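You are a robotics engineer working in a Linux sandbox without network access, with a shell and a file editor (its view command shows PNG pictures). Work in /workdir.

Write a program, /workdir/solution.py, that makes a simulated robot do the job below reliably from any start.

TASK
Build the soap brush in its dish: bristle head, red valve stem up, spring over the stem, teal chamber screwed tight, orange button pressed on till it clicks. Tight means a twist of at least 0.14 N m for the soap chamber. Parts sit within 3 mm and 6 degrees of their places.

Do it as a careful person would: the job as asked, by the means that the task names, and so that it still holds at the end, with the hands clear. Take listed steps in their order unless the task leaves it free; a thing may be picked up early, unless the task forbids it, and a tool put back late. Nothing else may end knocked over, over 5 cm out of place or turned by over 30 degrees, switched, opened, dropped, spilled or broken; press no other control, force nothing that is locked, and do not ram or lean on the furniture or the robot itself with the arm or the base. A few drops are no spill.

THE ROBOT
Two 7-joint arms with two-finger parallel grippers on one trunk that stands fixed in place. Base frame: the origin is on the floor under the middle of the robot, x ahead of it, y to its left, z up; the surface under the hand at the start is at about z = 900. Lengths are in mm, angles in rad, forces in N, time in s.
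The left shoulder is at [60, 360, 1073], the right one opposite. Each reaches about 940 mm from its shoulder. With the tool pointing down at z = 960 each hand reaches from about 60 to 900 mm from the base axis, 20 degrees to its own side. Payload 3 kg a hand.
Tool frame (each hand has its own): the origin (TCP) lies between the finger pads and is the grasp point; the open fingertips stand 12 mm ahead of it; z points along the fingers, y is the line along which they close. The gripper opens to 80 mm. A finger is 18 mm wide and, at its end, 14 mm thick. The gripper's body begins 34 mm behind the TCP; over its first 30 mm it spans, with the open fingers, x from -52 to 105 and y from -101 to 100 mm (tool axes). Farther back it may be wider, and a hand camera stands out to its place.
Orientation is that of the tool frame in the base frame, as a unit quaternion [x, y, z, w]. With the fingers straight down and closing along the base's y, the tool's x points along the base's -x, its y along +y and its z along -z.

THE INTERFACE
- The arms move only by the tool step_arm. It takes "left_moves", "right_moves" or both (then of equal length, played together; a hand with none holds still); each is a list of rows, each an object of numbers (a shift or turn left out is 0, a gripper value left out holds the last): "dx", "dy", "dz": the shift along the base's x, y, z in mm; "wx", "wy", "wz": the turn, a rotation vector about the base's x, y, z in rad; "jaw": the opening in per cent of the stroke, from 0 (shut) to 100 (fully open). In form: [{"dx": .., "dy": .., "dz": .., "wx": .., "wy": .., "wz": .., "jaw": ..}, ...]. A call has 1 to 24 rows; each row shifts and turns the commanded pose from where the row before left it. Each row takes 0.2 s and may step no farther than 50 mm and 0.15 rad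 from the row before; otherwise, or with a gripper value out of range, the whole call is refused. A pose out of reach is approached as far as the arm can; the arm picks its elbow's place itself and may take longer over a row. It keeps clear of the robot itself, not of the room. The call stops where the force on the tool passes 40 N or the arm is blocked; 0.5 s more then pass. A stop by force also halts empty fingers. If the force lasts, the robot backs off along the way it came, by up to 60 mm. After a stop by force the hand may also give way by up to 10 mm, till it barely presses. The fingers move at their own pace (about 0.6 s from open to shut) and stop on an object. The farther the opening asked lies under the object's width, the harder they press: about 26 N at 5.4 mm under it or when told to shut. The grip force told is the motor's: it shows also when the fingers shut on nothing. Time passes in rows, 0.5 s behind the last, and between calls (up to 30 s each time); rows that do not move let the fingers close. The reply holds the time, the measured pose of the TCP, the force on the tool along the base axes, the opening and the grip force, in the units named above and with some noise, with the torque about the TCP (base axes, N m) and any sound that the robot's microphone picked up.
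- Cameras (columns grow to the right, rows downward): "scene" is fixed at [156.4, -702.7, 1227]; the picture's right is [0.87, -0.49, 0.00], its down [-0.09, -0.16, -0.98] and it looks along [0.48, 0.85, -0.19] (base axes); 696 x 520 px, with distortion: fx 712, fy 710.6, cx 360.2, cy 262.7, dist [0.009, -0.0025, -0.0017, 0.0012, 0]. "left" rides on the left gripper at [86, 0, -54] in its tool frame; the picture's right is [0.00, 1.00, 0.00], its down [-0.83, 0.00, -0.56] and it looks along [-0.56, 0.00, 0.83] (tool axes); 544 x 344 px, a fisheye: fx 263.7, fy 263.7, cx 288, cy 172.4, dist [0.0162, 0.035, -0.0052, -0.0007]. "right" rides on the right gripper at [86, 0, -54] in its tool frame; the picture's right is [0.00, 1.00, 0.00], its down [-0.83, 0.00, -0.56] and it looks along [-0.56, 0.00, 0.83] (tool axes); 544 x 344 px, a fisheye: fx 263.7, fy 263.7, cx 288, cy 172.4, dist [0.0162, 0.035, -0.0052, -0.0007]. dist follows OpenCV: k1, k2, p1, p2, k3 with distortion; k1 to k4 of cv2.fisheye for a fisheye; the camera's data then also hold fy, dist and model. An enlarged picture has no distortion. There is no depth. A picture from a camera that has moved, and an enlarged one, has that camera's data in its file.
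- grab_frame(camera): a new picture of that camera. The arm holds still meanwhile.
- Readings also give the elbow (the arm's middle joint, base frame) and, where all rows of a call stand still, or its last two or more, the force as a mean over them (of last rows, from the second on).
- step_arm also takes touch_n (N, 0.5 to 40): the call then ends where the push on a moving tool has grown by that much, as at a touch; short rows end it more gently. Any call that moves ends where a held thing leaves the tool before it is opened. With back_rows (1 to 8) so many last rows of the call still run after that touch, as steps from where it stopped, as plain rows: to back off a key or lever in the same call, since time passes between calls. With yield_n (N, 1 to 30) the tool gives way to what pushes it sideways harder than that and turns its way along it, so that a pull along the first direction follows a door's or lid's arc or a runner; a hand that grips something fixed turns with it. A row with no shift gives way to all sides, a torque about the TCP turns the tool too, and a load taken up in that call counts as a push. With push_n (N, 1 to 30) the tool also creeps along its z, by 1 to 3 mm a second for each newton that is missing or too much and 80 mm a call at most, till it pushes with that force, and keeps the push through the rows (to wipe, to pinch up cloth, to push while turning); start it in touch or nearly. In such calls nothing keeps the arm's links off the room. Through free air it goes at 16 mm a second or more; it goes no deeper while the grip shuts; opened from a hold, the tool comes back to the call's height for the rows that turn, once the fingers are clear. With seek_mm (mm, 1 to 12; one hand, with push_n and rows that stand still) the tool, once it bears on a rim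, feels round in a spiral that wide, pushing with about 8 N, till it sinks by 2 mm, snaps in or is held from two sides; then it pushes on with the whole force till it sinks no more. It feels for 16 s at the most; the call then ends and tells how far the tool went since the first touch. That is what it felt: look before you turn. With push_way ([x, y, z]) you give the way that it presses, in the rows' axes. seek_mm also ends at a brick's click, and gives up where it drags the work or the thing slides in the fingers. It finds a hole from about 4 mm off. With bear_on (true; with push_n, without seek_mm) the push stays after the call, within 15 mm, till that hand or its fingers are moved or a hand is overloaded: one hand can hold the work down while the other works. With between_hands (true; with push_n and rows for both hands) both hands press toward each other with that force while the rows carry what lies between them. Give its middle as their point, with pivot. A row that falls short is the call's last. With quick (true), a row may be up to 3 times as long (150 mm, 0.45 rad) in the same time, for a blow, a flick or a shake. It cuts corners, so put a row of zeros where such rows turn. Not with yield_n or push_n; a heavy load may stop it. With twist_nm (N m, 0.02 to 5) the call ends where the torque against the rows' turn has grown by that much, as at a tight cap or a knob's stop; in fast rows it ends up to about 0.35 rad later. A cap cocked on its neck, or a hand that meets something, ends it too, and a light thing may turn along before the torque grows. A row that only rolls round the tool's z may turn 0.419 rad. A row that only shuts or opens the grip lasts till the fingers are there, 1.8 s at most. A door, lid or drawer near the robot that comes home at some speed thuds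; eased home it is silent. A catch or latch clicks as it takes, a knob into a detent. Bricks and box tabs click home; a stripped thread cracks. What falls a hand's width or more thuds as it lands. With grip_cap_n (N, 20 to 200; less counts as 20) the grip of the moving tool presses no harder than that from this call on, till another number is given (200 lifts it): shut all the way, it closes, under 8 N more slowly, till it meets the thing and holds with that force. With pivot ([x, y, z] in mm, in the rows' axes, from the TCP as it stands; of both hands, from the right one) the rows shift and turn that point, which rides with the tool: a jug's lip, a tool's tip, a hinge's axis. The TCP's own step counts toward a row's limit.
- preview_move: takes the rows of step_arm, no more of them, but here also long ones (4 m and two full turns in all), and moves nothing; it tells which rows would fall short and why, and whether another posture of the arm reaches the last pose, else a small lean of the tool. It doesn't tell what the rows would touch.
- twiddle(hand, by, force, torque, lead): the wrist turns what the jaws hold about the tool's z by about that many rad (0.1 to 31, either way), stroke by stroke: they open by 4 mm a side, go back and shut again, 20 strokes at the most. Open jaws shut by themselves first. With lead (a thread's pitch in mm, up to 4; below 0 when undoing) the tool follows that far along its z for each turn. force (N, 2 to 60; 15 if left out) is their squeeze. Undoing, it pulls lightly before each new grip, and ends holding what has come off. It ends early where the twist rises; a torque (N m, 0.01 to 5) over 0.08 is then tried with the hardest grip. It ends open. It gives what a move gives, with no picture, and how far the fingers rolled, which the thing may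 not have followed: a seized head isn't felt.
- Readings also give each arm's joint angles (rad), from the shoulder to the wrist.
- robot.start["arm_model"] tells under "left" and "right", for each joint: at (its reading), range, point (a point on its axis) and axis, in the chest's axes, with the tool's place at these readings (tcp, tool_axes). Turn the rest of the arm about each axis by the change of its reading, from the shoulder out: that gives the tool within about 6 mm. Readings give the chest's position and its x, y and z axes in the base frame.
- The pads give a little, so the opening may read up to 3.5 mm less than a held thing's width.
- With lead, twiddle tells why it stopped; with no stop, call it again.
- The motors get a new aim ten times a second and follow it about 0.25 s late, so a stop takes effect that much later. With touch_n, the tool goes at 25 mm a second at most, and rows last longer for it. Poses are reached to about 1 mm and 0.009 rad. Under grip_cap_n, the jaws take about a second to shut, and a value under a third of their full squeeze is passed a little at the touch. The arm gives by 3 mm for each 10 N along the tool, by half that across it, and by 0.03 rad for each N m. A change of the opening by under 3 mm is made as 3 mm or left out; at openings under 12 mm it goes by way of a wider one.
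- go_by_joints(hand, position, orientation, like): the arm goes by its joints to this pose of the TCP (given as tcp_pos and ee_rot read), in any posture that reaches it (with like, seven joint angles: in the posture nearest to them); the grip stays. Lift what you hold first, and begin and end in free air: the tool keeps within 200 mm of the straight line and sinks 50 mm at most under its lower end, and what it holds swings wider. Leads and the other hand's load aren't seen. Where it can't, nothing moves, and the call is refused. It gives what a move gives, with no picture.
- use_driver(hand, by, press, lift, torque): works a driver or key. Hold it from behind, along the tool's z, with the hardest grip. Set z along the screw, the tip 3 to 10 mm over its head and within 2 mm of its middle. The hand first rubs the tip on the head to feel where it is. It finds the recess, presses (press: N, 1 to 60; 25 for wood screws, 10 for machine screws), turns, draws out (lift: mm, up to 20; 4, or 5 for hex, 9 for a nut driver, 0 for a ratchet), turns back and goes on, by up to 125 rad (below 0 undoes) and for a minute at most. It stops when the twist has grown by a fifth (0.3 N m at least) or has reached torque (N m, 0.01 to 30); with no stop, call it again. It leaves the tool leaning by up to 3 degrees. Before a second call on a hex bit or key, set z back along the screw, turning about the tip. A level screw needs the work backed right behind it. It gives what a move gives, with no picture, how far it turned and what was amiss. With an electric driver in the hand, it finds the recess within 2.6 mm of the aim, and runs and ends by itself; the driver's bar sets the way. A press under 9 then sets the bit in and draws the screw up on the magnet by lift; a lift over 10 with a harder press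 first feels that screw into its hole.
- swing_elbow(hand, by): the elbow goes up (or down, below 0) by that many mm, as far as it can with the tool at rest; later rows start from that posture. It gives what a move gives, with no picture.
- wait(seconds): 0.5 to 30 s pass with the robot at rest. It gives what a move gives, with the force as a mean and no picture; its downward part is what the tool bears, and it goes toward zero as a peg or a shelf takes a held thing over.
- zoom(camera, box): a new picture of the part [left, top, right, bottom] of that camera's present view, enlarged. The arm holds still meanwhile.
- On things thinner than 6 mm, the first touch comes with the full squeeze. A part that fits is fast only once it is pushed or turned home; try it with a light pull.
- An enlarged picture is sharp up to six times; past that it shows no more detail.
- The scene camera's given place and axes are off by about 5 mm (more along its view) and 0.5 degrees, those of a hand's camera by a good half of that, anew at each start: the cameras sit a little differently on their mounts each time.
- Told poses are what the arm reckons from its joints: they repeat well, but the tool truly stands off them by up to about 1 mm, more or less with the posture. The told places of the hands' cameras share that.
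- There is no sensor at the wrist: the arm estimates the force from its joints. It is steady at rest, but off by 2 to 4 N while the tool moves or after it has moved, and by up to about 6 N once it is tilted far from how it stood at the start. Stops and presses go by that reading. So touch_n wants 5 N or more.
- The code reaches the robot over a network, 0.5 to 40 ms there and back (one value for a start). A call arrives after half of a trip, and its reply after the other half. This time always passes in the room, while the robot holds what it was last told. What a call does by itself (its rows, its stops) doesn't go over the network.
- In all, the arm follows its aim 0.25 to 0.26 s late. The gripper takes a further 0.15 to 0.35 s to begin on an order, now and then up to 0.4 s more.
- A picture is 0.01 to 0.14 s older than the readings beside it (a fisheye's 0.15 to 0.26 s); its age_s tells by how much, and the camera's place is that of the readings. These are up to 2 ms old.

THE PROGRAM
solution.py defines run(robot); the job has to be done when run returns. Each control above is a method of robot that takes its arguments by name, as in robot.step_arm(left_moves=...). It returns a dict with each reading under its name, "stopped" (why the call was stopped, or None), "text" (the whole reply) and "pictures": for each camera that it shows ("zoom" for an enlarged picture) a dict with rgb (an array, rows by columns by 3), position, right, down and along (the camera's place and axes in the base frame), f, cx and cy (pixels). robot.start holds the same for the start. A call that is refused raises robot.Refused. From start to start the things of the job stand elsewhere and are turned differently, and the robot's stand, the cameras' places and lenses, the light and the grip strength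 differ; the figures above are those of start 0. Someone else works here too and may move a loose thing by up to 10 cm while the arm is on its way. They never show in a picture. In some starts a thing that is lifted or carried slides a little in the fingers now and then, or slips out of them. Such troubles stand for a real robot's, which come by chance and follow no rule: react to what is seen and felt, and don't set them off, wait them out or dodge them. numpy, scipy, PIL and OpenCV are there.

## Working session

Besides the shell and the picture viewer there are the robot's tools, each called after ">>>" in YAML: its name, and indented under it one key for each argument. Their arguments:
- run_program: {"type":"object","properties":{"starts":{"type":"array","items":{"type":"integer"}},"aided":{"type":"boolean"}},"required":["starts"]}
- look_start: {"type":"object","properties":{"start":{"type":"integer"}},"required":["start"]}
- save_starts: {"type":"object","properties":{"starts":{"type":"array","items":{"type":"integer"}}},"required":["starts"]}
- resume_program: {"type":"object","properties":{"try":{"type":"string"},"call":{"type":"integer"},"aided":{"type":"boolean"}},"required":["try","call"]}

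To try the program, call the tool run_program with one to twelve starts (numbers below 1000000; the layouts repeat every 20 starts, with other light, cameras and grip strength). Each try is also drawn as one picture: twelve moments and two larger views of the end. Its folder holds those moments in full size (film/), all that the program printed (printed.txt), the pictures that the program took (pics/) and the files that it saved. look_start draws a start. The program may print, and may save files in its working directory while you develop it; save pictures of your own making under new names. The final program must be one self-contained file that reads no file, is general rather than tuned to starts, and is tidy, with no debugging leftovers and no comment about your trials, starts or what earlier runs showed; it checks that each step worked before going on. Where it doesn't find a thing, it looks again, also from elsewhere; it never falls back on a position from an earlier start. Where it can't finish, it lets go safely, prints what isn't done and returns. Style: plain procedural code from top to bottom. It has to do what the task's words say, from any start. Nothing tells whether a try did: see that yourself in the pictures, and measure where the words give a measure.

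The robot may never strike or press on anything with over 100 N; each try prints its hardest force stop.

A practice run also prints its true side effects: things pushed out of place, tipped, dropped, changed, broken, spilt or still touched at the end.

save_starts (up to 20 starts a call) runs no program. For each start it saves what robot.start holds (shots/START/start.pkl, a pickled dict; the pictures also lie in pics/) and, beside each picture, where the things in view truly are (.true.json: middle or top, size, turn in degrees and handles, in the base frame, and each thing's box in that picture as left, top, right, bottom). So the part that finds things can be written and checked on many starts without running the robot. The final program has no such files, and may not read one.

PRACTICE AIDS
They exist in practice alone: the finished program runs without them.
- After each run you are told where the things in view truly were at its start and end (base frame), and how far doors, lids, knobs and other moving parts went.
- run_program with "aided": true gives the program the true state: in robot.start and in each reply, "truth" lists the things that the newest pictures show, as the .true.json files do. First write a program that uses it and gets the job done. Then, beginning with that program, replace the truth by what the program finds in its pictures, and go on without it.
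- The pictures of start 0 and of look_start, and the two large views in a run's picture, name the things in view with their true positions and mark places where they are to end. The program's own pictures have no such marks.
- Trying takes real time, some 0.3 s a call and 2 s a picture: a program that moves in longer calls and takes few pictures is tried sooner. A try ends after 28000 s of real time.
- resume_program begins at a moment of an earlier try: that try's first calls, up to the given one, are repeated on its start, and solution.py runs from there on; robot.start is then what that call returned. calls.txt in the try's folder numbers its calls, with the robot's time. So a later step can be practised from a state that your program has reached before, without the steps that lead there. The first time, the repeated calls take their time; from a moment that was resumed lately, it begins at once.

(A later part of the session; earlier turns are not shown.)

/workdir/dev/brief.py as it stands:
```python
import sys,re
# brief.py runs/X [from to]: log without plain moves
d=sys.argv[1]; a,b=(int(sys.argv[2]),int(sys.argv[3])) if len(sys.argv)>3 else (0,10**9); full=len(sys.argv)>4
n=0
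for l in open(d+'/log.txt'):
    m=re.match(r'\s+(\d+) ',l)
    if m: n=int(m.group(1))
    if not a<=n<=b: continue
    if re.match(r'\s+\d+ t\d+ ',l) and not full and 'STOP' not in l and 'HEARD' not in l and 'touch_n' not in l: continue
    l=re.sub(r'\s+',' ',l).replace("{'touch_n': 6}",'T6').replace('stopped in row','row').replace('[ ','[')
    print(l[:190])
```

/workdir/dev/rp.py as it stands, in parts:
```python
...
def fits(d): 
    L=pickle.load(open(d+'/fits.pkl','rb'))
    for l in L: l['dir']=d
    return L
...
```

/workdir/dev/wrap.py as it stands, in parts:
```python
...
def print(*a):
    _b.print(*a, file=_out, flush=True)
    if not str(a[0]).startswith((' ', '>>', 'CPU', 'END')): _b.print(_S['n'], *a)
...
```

>>> run_program:
  starts: [72,73,74,75,76,77,78,79,80,81,82,83]
  aided: true

```text
start 72: the program ran to its end; ended at 265 s after 172 calls; force stops 0; side effects: none; picture: runs/046_start72/film.png
truly, at the start (base frame, mm): brush dish middle [455.0, -39.0, 908.0], turned 122.0 degrees; bristle head middle [448.0, 156.0, 923.0], turned 49.0 degrees; brush valve middle [407.0, 34.0, 922.0], turned 62.0 degrees; valve spring middle [551.0, -103.0, 912.0], turned 18.0 degrees; soap chamber middle [633.0, -64.0, 926.0], turned -156.0 degrees; push button middle [564.0, 4.0, 912.0], turned 167.0 degrees; kitchen scale middle [636.0, 255.0, 909.0], turned -42.0 degrees; kitchen scale tare button middle [620.0, 154.0, 919.0], slid to -0.0 (shut 0.0, open 2.0); kitchen roll middle [785.0, 460.0, 1024.0], turned -45.0 degrees; milk jug middle [834.0, 304.0, 950.0], turned -135.0 degrees; blender speed dial middle [896.0, 147.0, 985.0], turned to 0.0 degrees (shut 0.0, open 120.0); blender jug middle [979.0, 195.0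, 1153.0], turned -45.0 degrees; kitchen roll stand middle [785.0, 460.0, 1037.0], turned -45.0 degrees
truly, at the end (base frame, mm): brush dish middle [455.0, -38.0, 908.0], turned 121.0 degrees; bristle head middle [457.0, -39.0, 928.0], turned -4.0 degrees; brush valve middle [457.0, -38.0, 961.0], turned 14.0 degrees; valve spring middle [458.0, -38.0, 969.0], turned 6.0 degrees; soap chamber middle [457.0, -39.0, 965.0], turned -165.0 degrees; push button middle [457.0, -39.0, 997.0], turned 125.0 degrees; kitchen scale tare button middle [620.0, 154.0, 919.0], slid to -0.0 (shut 0.0, open 2.0); kitchen scale middle [636.0, 255.0, 909.0], turned -42.0 degrees; dish cloth middle [790.0, 51.0, 904.0], its own corners [[656.0, 51.0, 903.0], [790.0, -82.0, 904.0], [922.0, 54.0, 903.0], [790.0, 182.0, 903.0]], 100% lying open
truly, parts that move: kitchen scale tare button slides from 0 (shut) to 2 (open) mm: -0 at the start, -0 to -0 on the way, -0 at the end; blender speed dial turns from 0 (shut) to 120 (open) degrees: 0 at the start, 0 to 0 on the way, 0 at the end; dial turns from 0 (shut) to 355 (open) degrees: 0 at the start, 0 to 0 on the way, 0 at the end; left crockery cupboard door turns from 0 (shut) to 100 (open) degrees: 0 at the start, 0 to 0 on the way, 0 at the end
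85 Trouble: the chamber is not where it was seen.
171 The brush is built.

start 73: the program ran to its end; ended at 251 s after 163 calls; force stops 0; side effects: none; picture: runs/046_start73/film.png
truly, at the start (base frame, mm): brush dish middle [441.0, 141.0, 908.0], turned 154.0 degrees; bristle head middle [361.0, 218.0, 923.0], turned -177.0 degrees; brush valve middle [535.0, 79.0, 922.0], turned -63.0 degrees; valve spring middle [413.0, -28.0, 912.0], turned -49.0 degrees; soap chamber middle [571.0, -46.0, 926.0], turned -169.0 degrees; push button middle [461.0, -59.0, 912.0], turned 20.0 degrees; kitchen scale middle [601.0, 290.0, 909.0], turned -42.0 degrees; kitchen scale tare button middle [584.0, 189.0, 919.0], slid to -0.0 (shut 0.0, open 2.0); knob middle [750.0, 495.0, 1175.0], turned -45.0 degrees; kitchen roll middle [750.0, 495.0, 1024.0], turned -45.0 degrees; milk jug middle [799.0, 339.0, 950.0], turned -135.0 degrees; blender speed dial middle [861.0, 182.0, 985.0], turned to 0.0 degrees (shut 0.0, open 120.0); kitchen roll stand middle [750.0, 495.0, 1037.0], turned -45.0 degrees; dish cloth middle [755.0, 86.0, 904.0], its own corners [[621.0, 86.0, 903.0], [755.0, -47.0, 904.0], [886.0, 89.0, 903.0], [755.0, 217.0, 903.0]], 100% lying open; blender jug middle [944.0, 230.0, 1153.0], turned -45.0 degrees; blender lid middle [926.0, 247.0, 1262.0], turned -45.0 degrees
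truly, at the end (base frame, mm): brush dish middle [441.0, 140.0, 908.0], turned 152.0 degrees; bristle head middle [442.0, 140.0, 928.0], turned 137.0 degrees; brush valve middle [442.0, 140.0, 961.0], turned -104.0 degrees; valve spring middle [442.0, 140.0, 969.0], turned -60.0 degrees; soap chamber middle [442.0, 140.0, 965.0], turned -178.0 degrees; push button middle [442.0, 140.0, 997.0], turned -38.0 degrees; kitchen scale tare button middle [584.0, 189.0, 919.0], slid to -0.0 (shut 0.0, open 2.0); kitchen scale middle [601.0, 290.0, 909.0], turned -42.0 degrees; dish cloth middle [755.0, 86.0, 904.0], its own corners [[621.0, 86.0, 903.0], [755.0, -47.0, 904.0], [886.0, 89.0, 903.0], [755.0, 217.0, 903.0]], 100% lying open
truly, parts that move: kitchen scale tare button slides from 0 (shut) to 2 (open) mm: -0 at the start, -0 to -0 on the way, -0 at the end; blender speed dial turns from 0 (shut) to 120 (open) degrees: 0 at the start, 0 to 0 on the way, 0 at the end; dial turns from 0 (shut) to 355 (open) degrees: 0 at the start, 0 to 0 on the way, 0 at the end; left crockery cupboard door turns from 0 (shut) to 100 (open) degrees: 0 at the start, 0 to 0 on the way, 0 at the end
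67 Trouble: the fingers did not close on the spring.
162 The brush is built.

start 74: the program ran to its end; ended at 223 s after 134 calls; force stops 0; side effects: none; picture: runs/046_start74/film.png
truly, at the start (base frame, mm): brush dish middle [560.0, -165.0, 908.0], turned -47.0 degrees; bristle head middle [413.0, 92.0, 923.0], turned -18.0 degrees; brush valve middle [462.0, 33.0, 922.0], turned 74.0 degrees; valve spring middle [529.0, -35.0, 912.0], turned 128.0 degrees; soap chamber middle [625.0, -43.0, 926.0], turned -22.0 degrees; push button middle [476.0, -70.0, 912.0], turned 75.0 degrees; kitchen scale tare button middle [584.0, 119.0, 919.0], slid to -0.0 (shut 0.0, open 2.0); kitchen scale middle [601.0, 219.0, 909.0], turned -42.0 degrees; knob middle [749.0, 425.0, 1175.0], turned -45.0 degrees; kitchen roll middle [749.0, 425.0, 1024.0], turned -45.0 degrees; dish cloth middle [755.0, 16.0, 904.0], its own corners [[621.0, 16.0, 903.0], [755.0, -117.0, 904.0], [886.0, 18.0, 903.0], [754.0, 146.0, 903.0]], 100% lying open; blender speed dial middle [861.0, 112.0, 985.0], turned to 0.0 degrees (shut 0.0, open 120.0); milk jug middle [799.0, 269.0, 950.0], turned -135.0 degrees; blender jug middle [944.0, 159.0, 1153.0], turned -45.0 degrees
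truly, at the end (base frame, mm): brush dish middle [561.0, -165.0, 908.0], turned -48.0 degrees; bristle head middle [561.0, -164.0, 928.0], turned -105.0 degrees; brush valve middle [561.0, -164.0, 961.0], turned 10.0 degrees; valve spring middle [562.0, -163.0, 969.0], turned 117.0 degrees; soap chamber middle [561.0, -164.0, 965.0], turned -64.0 degrees; push button middle [562.0, -164.0, 998.0], turned 137.0 degrees; dish cloth middle [755.0, 16.0, 904.0], its own corners [[621.0, 16.0, 903.0], [755.0, -117.0, 904.0], [886.0, 18.0, 903.0], [754.0, 146.0, 903.0]], 100% lying open; kitchen scale tare button middle [584.0, 119.0, 919.0], slid to -0.0 (shut 0.0, open 2.0); knob middle [749.0, 425.0, 1175.0], turned -45.0 degrees; mug of coffee middle [902.0, -138.0, 947.0], turned -75.0 degrees; kitchen roll middle [749.0, 425.0, 1024.0], turned -45.0 degrees; kitchen scale middle [601.0, 219.0, 909.0], turned -42.0 degrees; blender speed dial middle [861.0, 112.0, 985.0], turned to 0.0 degrees (shut 0.0, open 120.0)
truly, parts that move: kitchen scale tare button slides from 0 (shut) to 2 (open) mm: -0 at the start, -0 to -0 on the way, -0 at the end; blender speed dial turns from 0 (shut) to 120 (open) degrees: 0 at the start, 0 to 0 on the way, 0 at the end; dial turns from 0 (shut) to 355 (open) degrees: 0 at the start, 0 to 0 on the way, 0 at the end; left crockery cupboard door turns from 0 (shut) to 100 (open) degrees: 0 at the start, 0 to 0 on the way, 0 at the end
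133 The brush is built.

start 75: the program ran to its end; ended at 231 s after 143 calls; force stops 0; side effects: none; picture: runs/046_start75/film.png
truly, at the start (base frame, mm): brush dish middle [424.0, 89.0, 908.0], turned -41.0 degrees; bristle head middle [381.0, 214.0, 923.0], turned 37.0 degrees; brush valve middle [290.0, 109.0, 922.0], turned -68.0 degrees; valve spring middle [380.0, -16.0, 912.0], turned -7.0 degrees; soap chamber middle [546.0, 43.0, 926.0], turned -107.0 degrees; push button middle [457.0, -9.0, 912.0], turned 63.0 degrees; kitchen scale tare button middle [584.0, 189.0, 919.0], slid to -0.0 (shut 0.0, open 2.0); kitchen scale middle [601.0, 290.0, 909.0], turned -42.0 degrees; dish cloth middle [755.0, 86.0, 904.0], its own corners [[621.0, 86.0, 903.0], [755.0, -47.0, 904.0], [886.0, 89.0, 903.0], [755.0, 217.0, 903.0]], 100% lying open; knob middle [750.0, 495.0, 1175.0], turned -45.0 degrees; kitchen roll middle [750.0, 495.0, 1024.0], turned -45.0 degrees; mug of coffee middle [902.0, -67.0, 947.0], turned -75.0 degrees
truly, at the end (base frame, mm): brush dish middle [424.0, 89.0, 908.0], turned -42.0 degrees; bristle head middle [425.0, 89.0, 928.0], turned -13.0 degrees; brush valve middle [425.0, 89.0, 961.0], turned -95.0 degrees; valve spring middle [426.0, 89.0, 969.0], turned -137.0 degrees; soap chamber middle [425.0, 89.0, 965.0], turned 179.0 degrees; push button middle [425.0, 89.0, 997.0], turned 54.0 degrees; kitchen scale tare button middle [584.0, 189.0, 919.0], slid to -0.0 (shut 0.0, open 2.0); kitchen scale middle [601.0, 290.0, 909.0], turned -42.0 degrees; dish cloth middle [755.0, 86.0, 904.0], its own corners [[621.0, 86.0, 903.0], [755.0, -47.0, 904.0], [886.0, 89.0, 903.0], [755.0, 217.0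, 903.0]], 100% lying open
truly, parts that move: kitchen scale tare button slides from 0 (shut) to 2 (open) mm: -0 at the start, -0 to -0 on the way, -0 at the end; blender speed dial turns from 0 (shut) to 120 (open) degrees: 0 at the start, 0 to 0 on the way, 0 at the end; left crockery cupboard door turns from 0 (shut) to 100 (open) degrees: 0 at the start, 0 to 0 on the way, 0 at the end; dial turns from 0 (shut) to 355 (open) degrees: 0 at the start, 0 to 0 on the way, 0 at the end
142 The brush is built.

start 76: the program ran to its end; ended at 245 s after 147 calls; force stops 0; side effects: none; picture: runs/046_start76/film.png
truly, at the start (base frame, mm): brush dish middle [409.0, 26.0, 908.0], turned -45.0 degrees; bristle head middle [471.0, -148.0, 923.0], turned -158.0 degrees; brush valve middle [451.0, 83.0, 922.0], turned -120.0 degrees; valve spring middle [550.0, -72.0, 912.0], turned 83.0 degrees; soap chamber middle [577.0, -10.0, 926.0], turned 70.0 degrees; push button middle [468.0, -39.0, 912.0], turned -80.0 degrees; kitchen scale middle [601.0, 219.0, 909.0], turned -42.0 degrees; kitchen scale tare button middle [584.0, 118.0, 919.0], slid to -0.0 (shut 0.0, open 2.0); kitchen roll middle [750.0, 424.0, 1024.0], turned -45.0 degrees; milk jug middle [799.0, 269.0, 950.0], turned -135.0 degrees; mug of coffee middle [902.0, -138.0, 947.0], turned -75.0 degrees; kitchen roll stand middle [750.0, 424.0, 1037.0], turned -45.0 degrees; dish cloth middle [755.0, 16.0, 904.0], its own corners [[621.0, 16.0, 903.0], [755.0, -118.0, 904.0], [886.0, 18.0, 903.0], [755.0, 146.0, 903.0]], 100% lying open; blender speed dial middle [861.0, 111.0, 985.0], turned to 0.0 degrees (shut 0.0, open 120.0)
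truly, at the end (base frame, mm): brush dish middle [410.0, 26.0, 908.0], turned -46.0 degrees; bristle head middle [410.0, 26.0, 928.0], turned 140.0 degrees; brush valve middle [410.0, 27.0, 961.0], turned -73.0 degrees; valve spring middle [410.0, 27.0, 969.0], turned -35.0 degrees; soap chamber middle [410.0, 26.0, 965.0], turned 19.0 degrees; push button middle [410.0, 26.0, 998.0], turned 116.0 degrees; kitchen scale tare button middle [584.0, 118.0, 919.0], slid to -0.0 (shut 0.0, open 2.0); kitchen scale middle [601.0, 219.0, 909.0], turned -42.0 degrees; dish cloth middle [755.0, 16.0, 904.0], its own corners [[621.0, 16.0, 903.0], [755.0, -118.0, 904.0], [886.0, 18.0, 903.0], [755.0, 146.0, 903.0]], 100% lying open
truly, parts that move: kitchen scale tare button slides from 0 (shut) to 2 (open) mm: -0 at the start, -0 to -0 on the way, -0 at the end; blender speed dial turns from 0 (shut) to 120 (open) degrees: 0 at the start, 0 to 0 on the way, 0 at the end; dial turns from 0 (shut) to 355 (open) degrees: 0 at the start, 0 to 0 on the way, 0 at the end; left crockery cupboard door turns from 0 (shut) to 100 (open) degrees: 0 at the start, 0 to 0 on the way, 0 at the end
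146 The brush is built.

start 77: the program ran to its end; ended at 238 s after 154 calls; force stops 0; side effects: none; picture: runs/046_start77/film.png
truly, at the start (base frame, mm): brush dish middle [436.0, 16.0, 908.0], turned -51.0 degrees; bristle head middle [384.0, 112.0, 923.0], turned -40.0 degrees; brush valve middle [347.0, 64.0, 922.0], turned -91.0 degrees; valve spring middle [607.0, -97.0, 912.0], turned 150.0 degrees; soap chamber middle [547.0, -23.0, 926.0], turned -84.0 degrees; push button middle [517.0, 122.0, 912.0], turned -163.0 degrees; kitchen scale tare button middle [620.0, 154.0, 919.0], slid to -0.0 (shut 0.0, open 2.0); kitchen scale middle [636.0, 255.0, 909.0], turned -42.0 degrees; mug of coffee middle [937.0, -103.0, 947.0], turned -75.0 degrees; dish cloth middle [790.0, 51.0, 904.0], its own corners [[656.0, 51.0, 903.0], [790.0, -82.0, 904.0], [922.0, 53.0, 903.0], [790.0, 181.0, 903.0]], 100% lying open; knob middle [785.0, 460.0, 1175.0], turned -45.0 degrees
truly, at the end (base frame, mm): brush dish middle [436.0, 16.0, 908.0], turned -52.0 degrees; bristle head middle [436.0, 17.0, 928.0], turned -95.0 degrees; brush valve middle [436.0, 17.0, 961.0], turned -143.0 degrees; valve spring middle [437.0, 17.0, 969.0], turned 159.0 degrees; soap chamber middle [436.0, 17.0, 965.0], turned -91.0 degrees; push button middle [436.0, 17.0, 997.0], turned 150.0 degrees; kitchen scale tare button middle [620.0, 154.0, 919.0], slid to -0.0 (shut 0.0, open 2.0); kitchen scale middle [636.0, 255.0, 909.0], turned -42.0 degrees; knob middle [785.0, 460.0, 1175.0], turned -45.0 degrees; dish cloth middle [790.0, 51.0, 904.0], its own corners [[656.0, 51.0, 903.0], [790.0, -82.0, 904.0], [922.0, 53.0, 903.0], [790.0, 181.0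, 903.0]], 100% lying open; kitchen roll middle [785.0, 460.0, 1024.0], turned -45.0 degrees
truly, parts that move: kitchen scale tare button slides from 0 (shut) to 2 (open) mm: -0 at the start, -0 to -0 on the way, -0 at the end; blender speed dial turns from 0 (shut) to 120 (open) degrees: 0 at the start, 0 to 0 on the way, 0 at the end; dial turns from 0 (shut) to 355 (open) degrees: 0 at the start, 0 to 0 on the way, 0 at the end
153 The brush is built.

start 78: the program ran to its end; ended at 306 s after 180 calls; force stops 0; side effects: none; picture: runs/046_start78/film.png
truly, at the start (base frame, mm): brush dish middle [694.0, 104.0, 908.0], turned -109.0 degrees; bristle head middle [795.0, 221.0, 923.0], turned 129.0 degrees; brush valve middle [608.0, -2.0, 922.0], turned 123.0 degrees; valve spring middle [817.0, -25.0, 912.0], turned 108.0 degrees; soap chamber middle [765.0, -101.0, 926.0], turned 58.0 degrees; push button middle [671.0, -2.0, 912.0], turned 86.0 degrees
truly, at the end (base frame, mm): brush dish middle [694.0, 104.0, 908.0], turned -112.0 degrees; bristle head middle [694.0, 104.0, 928.0], turned 155.0 degrees; brush valve middle [694.0, 104.0, 961.0], turned 6.0 degrees; valve spring middle [694.0, 104.0, 969.0], turned 82.0 degrees; soap chamber middle [694.0, 104.0, 965.0], turned 117.0 degrees; push button middle [694.0, 104.0, 997.0], turned 12.0 degrees; kitchen scale tare button middle [897.0, 70.0, 919.0], slid to -0.0 (shut 0.0, open 2.0); kitchen scale middle [980.0, 130.0, 909.0], turned -87.0 degrees; dish cloth middle [945.0, -123.0, 904.0], its own corners [[850.0, -28.0, 903.0], [851.0, -217.0, 904.0], [1039.0, -214.0, 903.0], [1037.0, -31.0, 903.0]], 100% lying open
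truly, parts that move: kitchen scale tare button slides from 0 (shut) to 2 (open) mm: -0 at the start, -0 to -0 on the way, -0 at the end; blender speed dial turns from 0 (shut) to 120 (open) degrees: 0 at the start, 0 to 0 on the way, 0 at the end; left crockery cupboard door turns from 0 (shut) to 100 (open) degrees: 0 at the start, 0 to 0 on the way, 0 at the end; dial turns from 0 (shut) to 355 (open) degrees: 0 at the start, 0 to 0 on the way, 0 at the end
33 Trouble: the head is not where it was seen.
179 The brush is built.

start 79: the program ran to its end; ended at 284 s after 171 calls; force stops 0; side effects: none; picture: runs/046_start79/film.png
truly, at the start (base frame, mm): brush dish middle [471.0, 9.0, 908.0], turned 141.0 degrees; bristle head middle [331.0, 78.0, 923.0], turned -165.0 degrees; brush valve middle [387.0, 161.0, 922.0], turned 83.0 degrees; valve spring middle [573.0, 71.0, 912.0], turned 120.0 degrees; soap chamber middle [596.0, -16.0, 926.0], turned -9.0 degrees; push button middle [525.0, -82.0, 912.0], turned -110.0 degrees; kitchen scale middle [601.0, 290.0, 909.0], turned -42.0 degrees; kitchen scale tare button middle [584.0, 189.0, 919.0], slid to -0.0 (shut 0.0, open 2.0); dish cloth middle [754.0, 87.0, 904.0], its own corners [[621.0, 87.0, 903.0], [755.0, -47.0, 904.0], [886.0, 89.0, 903.0], [754.0, 217.0, 903.0]], 100% lying open; mug of coffee middle [902.0, -67.0, 947.0], turned -75.0 degrees; kitchen roll middle [749.0, 495.0, 1024.0], turned -45.0 degrees
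truly, at the end (base frame, mm): brush dish middle [471.0, 9.0, 908.0], turned 138.0 degrees; bristle head middle [471.0, 10.0, 928.0], turned 99.0 degrees; brush valve middle [471.0, 9.0, 961.0], turned -153.0 degrees; valve spring middle [471.0, 10.0, 969.0], turned 28.0 degrees; soap chamber middle [471.0, 10.0, 965.0], turned 146.0 degrees; push button middle [471.0, 10.0, 997.0], turned -159.0 degrees; kitchen scale tare button middle [584.0, 189.0, 919.0], slid to -0.0 (shut 0.0, open 2.0); dish cloth middle [754.0, 87.0, 904.0], its own corners [[621.0, 87.0, 903.0], [755.0, -47.0, 904.0], [886.0, 89.0, 903.0], [754.0, 217.0, 903.0]], 100% lying open; kitchen scale middle [601.0, 290.0, 909.0], turned -42.0 degrees; kitchen roll middle [749.0, 495.0, 1024.0], turned -45.0 degrees
truly, parts that move: kitchen scale tare button slides from 0 (shut) to 2 (open) mm: -0 at the start, -0 to -0 on the way, -0 at the end; blender speed dial turns from 0 (shut) to 120 (open) degrees: 0 at the start, 0 to 0 on the way, 0 at the end; dial turns from 0 (shut) to 355 (open) degrees: 0 at the start, 0 to 0 on the way, 0 at the end
45 Trouble: the valve slipped out of the fingers.
170 The brush is built.

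start 80: the program ran to its end; ended at 264 s after 153 calls; force stops 0; side effects: none; picture: runs/046_start80/film.png
truly, at the start (base frame, mm): brush dish middle [576.0, -16.0, 908.0], turned -64.0 degrees; bristle head middle [632.0, 106.0, 923.0], turned 133.0 degrees; brush valve middle [748.0, 152.0, 922.0], turned 114.0 degrees; valve spring middle [586.0, -98.0, 912.0], turned -167.0 degrees; soap chamber middle [645.0, -176.0, 926.0], turned -9.0 degrees; push button middle [690.0, -31.0, 912.0], turned 59.0 degrees; dish cloth middle [845.0, -222.0, 904.0], its own corners [[750.0, -128.0, 903.0], [751.0, -317.0, 904.0], [939.0, -314.0, 903.0], [937.0, -130.0, 903.0]], 100% lying open; mug of coffee middle [840.0, -435.0, 947.0], turned -120.0 degrees; kitchen scale tare button middle [797.0, -29.0, 919.0], slid to -0.0 (shut 0.0, open 2.0); blender speed dial middle [987.0, -230.0, 985.0], turned to 0.0 degrees (shut 0.0, open 120.0); kitchen scale middle [880.0, 30.0, 909.0], turned -87.0 degrees; dial middle [960.0, -390.0, 948.0], turned to 0.0 degrees (shut 0.0, open 355.0)
truly, at the end (base frame, mm): brush dish middle [576.0, -16.0, 908.0], turned -66.0 degrees; bristle head middle [577.0, -17.0, 928.0], turned 158.0 degrees; brush valve middle [576.0, -16.0, 961.0], turned -21.0 degrees; valve spring middle [577.0, -17.0, 969.0], turned 157.0 degrees; soap chamber middle [577.0, -17.0, 965.0], turned 45.0 degrees; push button middle [577.0, -17.0, 997.0], turned 50.0 degrees; kitchen scale tare button middle [797.0, -29.0, 919.0], slid to -0.0 (shut 0.0, open 2.0); kitchen scale middle [880.0, 30.0, 909.0], turned -87.0 degrees; dish cloth middle [845.0, -222.0, 904.0], its own corners [[750.0, -128.0, 903.0], [751.0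, -317.0, 904.0], [939.0, -314.0, 903.0], [937.0, -130.0, 903.0]], 100% lying open
truly, parts that move: kitchen scale tare button slides from 0 (shut) to 2 (open) mm: -0 at the start, -0 to -0 on the way, -0 at the end; blender speed dial turns from 0 (shut) to 120 (open) degrees: 0 at the start, 0 to 0 on the way, 0 at the end; dial turns from 0 (shut) to 355 (open) degrees: 0 at the start, 0 to 0 on the way, 0 at the end; left crockery cupboard door turns from 0 (shut) to 100 (open) degrees: 0 at the start, 0 to 0 on the way, 0 at the end
18 Trouble: the head is not where it was seen.
152 The brush is built.

start 81: the program ran to its end; ended at 237 s after 152 calls; force stops 0; side effects: none; picture: runs/046_start81/film.png
truly, at the start (base frame, mm): brush dish middle [434.0, 65.0, 908.0], turned 136.0 degrees; bristle head middle [352.0, 139.0, 923.0], turned -10.0 degrees; brush valve middle [528.0, 94.0, 922.0], turned -121.0 degrees; valve spring middle [609.0, 5.0, 912.0], turned -18.0 degrees; soap chamber middle [539.0, -137.0, 926.0], turned -112.0 degrees; push button middle [510.0, -23.0, 912.0], turned 55.0 degrees; kitchen scale middle [601.0, 219.0, 909.0], turned -42.0 degrees; kitchen scale tare button middle [584.0, 119.0, 919.0], slid to -0.0 (shut 0.0, open 2.0); knob middle [749.0, 425.0, 1175.0], turned -45.0 degrees; kitchen roll middle [749.0, 425.0, 1024.0], turned -45.0 degrees; milk jug middle [799.0, 269.0, 950.0], turned -135.0 degrees; kitchen roll stand middle [749.0, 425.0, 1037.0], turned -45.0 degrees; dish cloth middle [755.0, 16.0, 904.0], its own corners [[621.0, 16.0, 903.0], [755.0, -117.0, 904.0], [886.0, 18.0, 903.0], [754.0, 146.0, 903.0]], 100% lying open; blender speed dial middle [861.0, 112.0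, 985.0], turned to 0.0 degrees (shut 0.0, open 120.0); blender jug middle [944.0, 159.0, 1153.0], turned -45.0 degrees
truly, at the end (base frame, mm): brush dish middle [434.0, 64.0, 908.0], turned 134.0 degrees; bristle head middle [434.0, 64.0, 928.0], turned -53.0 degrees; brush valve middle [434.0, 64.0, 961.0], turned -176.0 degrees; valve spring middle [434.0, 64.0, 969.0], turned -95.0 degrees; soap chamber middle [434.0, 64.0, 965.0], turned -137.0 degrees; push button middle [434.0, 64.0, 997.0], turned 102.0 degrees; kitchen scale tare button middle [584.0, 119.0, 919.0], slid to -0.0 (shut 0.0, open 2.0); kitchen scale middle [601.0, 219.0, 909.0], turned -42.0 degrees; dish cloth middle [755.0, 16.0, 904.0], its own corners [[621.0, 16.0, 903.0], [755.0, -117.0, 904.0], [886.0, 18.0, 903.0], [754.0, 146.0, 903.0]], 100% lying open
truly, parts that move: kitchen scale tare button slides from 0 (shut) to 2 (open) mm: -0 at the start, -0 to -0 on the way, -0 at the end; blender speed dial turns from 0 (shut) to 120 (open) degrees: 0 at the start, 0 to 0 on the way, 0 at the end; dial turns from 0 (shut) to 355 (open) degrees: 0 at the start, 0 to 0 on the way, 0 at the end; left crockery cupboard door turns from 0 (shut) to 100 (open) degrees: 0 at the start, 0 to 0 on the way, 0 at the end
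151 The brush is built.

start 82: the program ran to its end; ended at 263 s after 156 calls; force stops 0; side effects: none; picture: runs/046_start82/film.png
truly, at the start (base frame, mm): brush dish middle [692.0, 137.0, 908.0], turned -71.0 degrees; bristle head middle [704.0, 0.0, 923.0], turned -30.0 degrees; brush valve middle [597.0, 73.0, 922.0], turned -56.0 degrees; valve spring middle [631.0, 19.0, 912.0], turned -157.0 degrees; soap chamber middle [683.0, -107.0, 926.0], turned -115.0 degrees; push button middle [808.0, -56.0, 912.0], turned -1.0 degrees
truly, at the end (base frame, mm): brush dish middle [693.0, 137.0, 908.0], turned -74.0 degrees; bristle head middle [693.0, 137.0, 928.0], turned -78.0 degrees; brush valve middle [692.0, 137.0, 961.0], turned -107.0 degrees; valve spring middle [692.0, 136.0, 969.0], turned -147.0 degrees; soap chamber middle [693.0, 137.0, 965.0], turned -151.0 degrees; push button middle [693.0, 137.0, 997.0], turned 30.0 degrees; kitchen scale tare button middle [897.0, 70.0, 919.0], slid to -0.0 (shut 0.0, open 2.0); kitchen scale middle [980.0, 130.0, 909.0], turned -87.0 degrees; dish cloth middle [945.0, -123.0, 904.0], its own corners [[850.0, -28.0, 903.0], [851.0, -217.0, 904.0], [1039.0, -214.0, 903.0], [1037.0, -31.0, 903.0]], 100% lying open
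truly, parts that move: kitchen scale tare button slides from 0 (shut) to 2 (open) mm: -0 at the start, -0 to -0 on the way, -0 at the end; blender speed dial turns from 0 (shut) to 120 (open) degrees: 0 at the start, 0 to 0 on the way, 0 at the end; left crockery cupboard door turns from 0 (shut) to 100 (open) degrees: 0 at the start, 0 to 0 on the way, 0 at the end; dial turns from 0 (shut) to 355 (open) degrees: 0 at the start, 0 to 0 on the way, 0 at the end
155 The brush is built.

start 83: the program ran to its end; ended at 234 s after 142 calls; force stops 0; side effects: none; picture: runs/046_start83/film.png
truly, at the start (base frame, mm): brush dish middle [448.0, 20.0, 908.0], turned -54.0 degrees; bristle head middle [614.0, -89.0, 923.0], turned -88.0 degrees; brush valve middle [493.0, 191.0, 922.0], turned -67.0 degrees; valve spring middle [575.0, -18.0, 912.0], turned 74.0 degrees; soap chamber middle [515.0, -62.0, 926.0], turned 52.0 degrees; push button middle [542.0, 126.0, 912.0], turned 45.0 degrees; kitchen scale tare button middle [620.0, 154.0, 919.0], slid to -0.0 (shut 0.0, open 2.0); kitchen scale middle [636.0, 255.0, 909.0], turned -42.0 degrees; kitchen roll middle [785.0, 460.0, 1024.0], turned -45.0 degrees; milk jug middle [834.0, 304.0, 950.0], turned -135.0 degrees; mug of coffee middle [937.0, -102.0, 947.0], turned -75.0 degrees; dish cloth middle [790.0, 51.0, 904.0], its own corners [[656.0, 51.0, 903.0], [790.0, -82.0, 904.0], [922.0, 54.0, 903.0], [790.0, 182.0, 903.0]], 100% lying open; kitchen roll stand middle [785.0, 460.0, 1037.0], turned -45.0 degrees
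truly, at the end (base frame, mm): brush dish middle [449.0, 20.0, 908.0], turned -59.0 degrees; bristle head middle [448.0, 19.0, 928.0], turned 157.0 degrees; brush valve middle [449.0, 19.0, 961.0], turned 160.0 degrees; valve spring middle [448.0, 19.0, 969.0], turned 31.0 degrees; soap chamber middle [448.0, 19.0, 965.0], turned -15.0 degrees; push button middle [448.0, 19.0, 997.0], turned 0.0 degrees; kitchen scale tare button middle [620.0, 154.0, 919.0], slid to -0.0 (shut 0.0, open 2.0); kitchen scale middle [636.0, 255.0, 909.0], turned -42.0 degrees; dish cloth middle [790.0, 51.0, 904.0], its own corners [[656.0, 51.0, 903.0], [790.0, -82.0, 904.0], [922.0, 54.0, 903.0], [790.0, 182.0, 903.0]], 100% lying open
truly, parts that move: kitchen scale tare button slides from 0 (shut) to 2 (open) mm: -0 at the start, -0 to -0 on the way, -0 at the end; blender speed dial turns from 0 (shut) to 120 (open) degrees: 0 at the start, 0 to 0 on the way, 0 at the end; dial turns from 0 (shut) to 355 (open) degrees: 0 at the start, 0 to 0 on the way, 0 at the end; left crockery cupboard door turns from 0 (shut) to 100 (open) degrees: 0 at the start, 0 to 0 on the way, 0 at the end
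141 The brush is built.
```

```bash
cd /workdir; python3 dev/brief.py runs/046_start72 125 175 full | cut -c1-200 | grep -v "^ *[0-9]* t.* n1 " | tail -52; python3 - <<'E'
import sys,glob; sys.path.insert(0,'dev')
from rp import *
l=fits('runs/046_start72')[-1]
print(l['truth']['brush dish'])
E
```

```text
 125 t189 r n23 {'push_n': 10} [456.1 -37.5 969.3] yaw-36 lean0.1 o51.2 F[-1.1 0.1 9.9] Tz-0.06 
 126 t191 r n5 {'push_n': 1} [455.8 -37.4 969.6] yaw-36 lean0.3 o51.2 F[-1.8 -0.8 0.6] Tz-0.08 
 128 t198 r n24 [455.3 -37.5 968.8] yaw153 lean0.2 o72.2 F[-0.4 -1.2 -0.4] Tz-0.07 
 129 t200 r n10 [455.7 -37.3 968.6] yaw216 lean0.3 o72.2 F[-1.4 -1.3 -0.5] Tz0.01 
 131 t207 r n23 {'push_n': 10} [456.1 -37.8 966.6] yaw-22 lean0.6 o51.4 F[0.8 -1.3 8.9] Tz-0.02 
 132 t208 r n5 {'push_n': 1} [455.6 -37.9 966.8] yaw-21 lean0.3 o51.4 F[-0.2 -0.7 0.9] Tz0.02 
 134 t215 r n24 [455.6 -37.7 966.5] yaw169 lean0.2 o72.5 F[0. -1.9 0.3] Tz0.11 
 135 t217 r n8 [455.5 -37.7 966.5] yaw216 lean0.2 o72.5 F[0.5 -1.6 -1.3] Tz-0.11 
 137 t220 r n5 {'push_n': 25} [455.6 -37.4 966.1] yaw216 lean0.5 o50.6 F[-1.4 -3.3 25. ] Tz-0.12 
 138 t221 r n24 {'push_n': 25, 'twist_nm': 0.22} [456. -37.5 966.4] yaw213 lean0.4 o50.6 F[0. -1.3 1.3] Tz0.03 STOP row 3 (right 
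 139 t223 r n5 {'push_n': 25} [456.3 -37.1 966. ] yaw213 lean0.7 o50.6 F[-0.6 -2.2 24. ] Tz-0.02 
 140 t224 r n24 {'push_n': 25, 'twist_nm': 0.22} [456.5 -36.9 966.3] yaw208 lean0.6 o50.6 F[0.8 -1.3 2.3] Tz-0.03 STOP row 3 (right 
 141 t226 r n5 {'push_n': 1} [456.6 -37.9 966.5] yaw208 lean0.6 o50.6 F[1.2 -1.4 -0.2] Tz-0.01 
 143 t228 r n4 [456.3 -38.1 1018.2] yaw208 lean0.6 o71.6 F[-1.5 -2.1 0. ] Tz-0.06 
 145 fit_resting chamber q0.86 [456.2 -37.7 939.1 t0.0] true [456 -38 939-991 t0] 0.2s 
>> centre 1.2 
 146 fit_resting dish q1.10 [455.4 -38.2 900.0 t0.0] true [455 -38 900-916 t0] 0.1s 
 147 fit_resting chamber q0.87 [456.3 -37.7 939.1 t0.0] true [456 -38 939-991 t0] 0.1s 
>> pick button 
 148 t230 r n3 [456. -38.1 1023.5] yaw208 lean0.6 o71.6 F[-0.7 -2. -0.4] Tz-0.07 
 149 t234 r n20 [560.5 3.3 1023.2] yaw66 lean0.1 o71.6 F[-0.3 -1.2 -0.2] Tz-0.05 
 151 fit_resting button q1.17 [564.6 4.0 900.0 t0.0] true [564 4 900-923 t0] 0.0s 
 152 t237 r n3 [564.8 4.3 1023.3] yaw66 lean0.2 o53.8 F[-0.3 -1.6 0.1] Tz0.0 
 153 t242 r n21 T6 [564.9 4.1 918.3] yaw66 lean0.2 o53.8 F[-0.1 -1.6 0.6] Tz-0.05 
>> put button 
 155 t245 r n6 [564.1 4.1 1029.4] yaw66 lean0.2 o36.5 F[-0.2 -1.8 0.6] Tz0.04 
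 156 t247 r n8 [456.4 -38.2 1030.9] yaw24 lean0.3 o36.5 F[-0.4 -1.9 0.4] Tz0.02 
 157 fit_held button q0.84 [456.4 -38.6 1013.0 t0.1] true [456 -39 1013-1037 t0] held [0.1 -0.3 17.9] guess [0.1 0. 18.2] 0.0s 
 157 fit_near chamber q0.80 [456.6 -38.9 939.1 t0.0] true [456 -38 939-991 t0] 0.1s 
 158 t248 r n3 [457. -39. 1018.5] yaw24 lean0.2 o38.0 F[-1. -1.5 0. ] Tz-0.07 
 159 t250 r n6 T6 [456.8 -38.9 1004.3] yaw24 lean0.2 o38.2 F[-1.4 -1.4 2.1] Tz-0.02 STOP row 6 (right 
 161 t253 r n4 [456.7 -38.7 1037.6] yaw24 lean0.2 o54.4 F[-0.1 -0.2 0. ] Tz-0.01 
 162 fit_askew button q0.99 [457.2 -39.0 986.0 t0.0] true [457 -39 986-1010 t0] 0.1s 
>> press 
 163 fit_resting button q1.10 [457.0 -39.1 986.4 t0.0] true [457 -39 986-1010 t0] 0.1s 
 164 t255 r n4 [456.6 -38.7 1036.2] yaw39 lean0.3 o54.4 F[-1.1 -1. 0.8] Tz-0.05 
 166 t260 r n17 {'touch_n': 12} [457.4 -38.3 1021.3] yaw39 lean0.3 o0.0 F[-1.1 -1.8 1.3] Tz-0.02 STOP row 16 (right HEARD snap 
 167 t261 r n3 [456.2 -39.8 1035.9] yaw39 lean0.5 o0.0 F[-0.2 -1.7 -0.8] Tz-0.07 
>> centre 1.5 
 169 fit_resting dish q1.04 [455.7 -38.1 900.0 t0.0] true [455 -38 900-916 t0] 0.1s 
 170 fit_resting chamber q1.03 [457.0 -38.8 939.1 t0.0] true [457 -39 939-991 t0] 0.1s 
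 171 fit_askew button q0.92 [457.0 -38.8 985.3 t0.0] true [457 -39 985-1009 t0] 0.1s 
The brush is built. 
>> free_hands 
 172 t265 r n6 [456.7 -39.8 1149.7] yaw39 lean0.3 o72.0 F[-0.7 -1.7 -1.1] Tz-0.09 
CPU 41.999075864 {'clicked', 'tight'} 
END dish[455 -38 900-916 t0] head[457 -39 905-951 t0] valve[457 -38 939-983 t0] spring[458 -38 957-981 t0] chamber[457 -39 939-991 t0] button[457 -39 985-1009 t0] 
{'name': 'brush dish', 'centre': [455.0, -38.0, 908.0], 'size': [86.0, 86.0, 16.0], 'yaw': 121.0, 'tilt': 0, 'foot_top_z': [900.0, 916.0]}
```

```bash
cd /workdir && cat > dev/censtat.py <<'E'
import sys,re,numpy as np
A={'1.2':[], '1.5':[]}
for d in sys.argv[1:]:
    t=open(d+'/log.txt').read()
    for m in re.finditer(r'>> centre (\S+) ?\n(.*?)(?=\n>>|\nThe brush|\nTrouble)',t,re.S):
        ds=re.findall(r'fit_resting dish q\S+ \[(\S+) (\S+) .*\n.*fit_resting chamber q\S+ \[(\S+) (\S+)',m[2])
        o=[round(float(np.hypot(float(a)-float(c),float(b)-float(e))),1) for a,b,c,e in ds]
        A.setdefault(m[1],[]).append(o)
for k in A: print(k,sorted(A[k]))
E
python3 dev/censtat.py runs/037_* runs/041_* runs/042_* runs/046_*
```

```text
1.2 [[0.1], [0.2], [0.4], [0.4], [0.4], [0.4], [0.4], [0.5], [0.5], [0.6], [0.6], [0.6], [0.6], [0.7], [0.8], [0.9], [0.9], [0.9], [0.9], [0.9], [1.0], [1.0], [1.0], [1.0], [1.1], [1.2], [1.2, 0.3], [1.3, 0.1], [1.3, 0.4], [1.3, 1.3], [1.4, 0.4], [1.5, 0.3], [1.5, 0.7], [1.6, 0.4], [1.6, 0.6], [1.7, 0.4], [1.7, 1.1], [1.8, 0.5], [1.8, 0.5], [1.9, 0.3], [1.9, 0.6], [2.1, 0.1], [2.1, 0.5], [2.2, 0.4], [2.5, 0.7], [2.5, 1.0]]
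1.5 [[0.1], [0.1], [0.2], [0.3], [0.4], [0.4], [0.4], [0.5], [0.5], [0.5], [0.5], [0.5], [0.5], [0.6], [0.6], [0.6], [0.6], [0.6], [0.7], [0.7], [0.7], [0.7], [0.8], [0.8], [0.8], [0.9], [0.9], [0.9], [0.9], [0.9], [0.9], [0.9], [0.9], [1.0], [1.3], [1.4], [1.5], [1.8, 0.7], [1.9, 0.4], [2.2, 0.4], [2.4, 0.3], [2.5, 0.2], [2.6, 0.1], [2.6, 0.6]]
```

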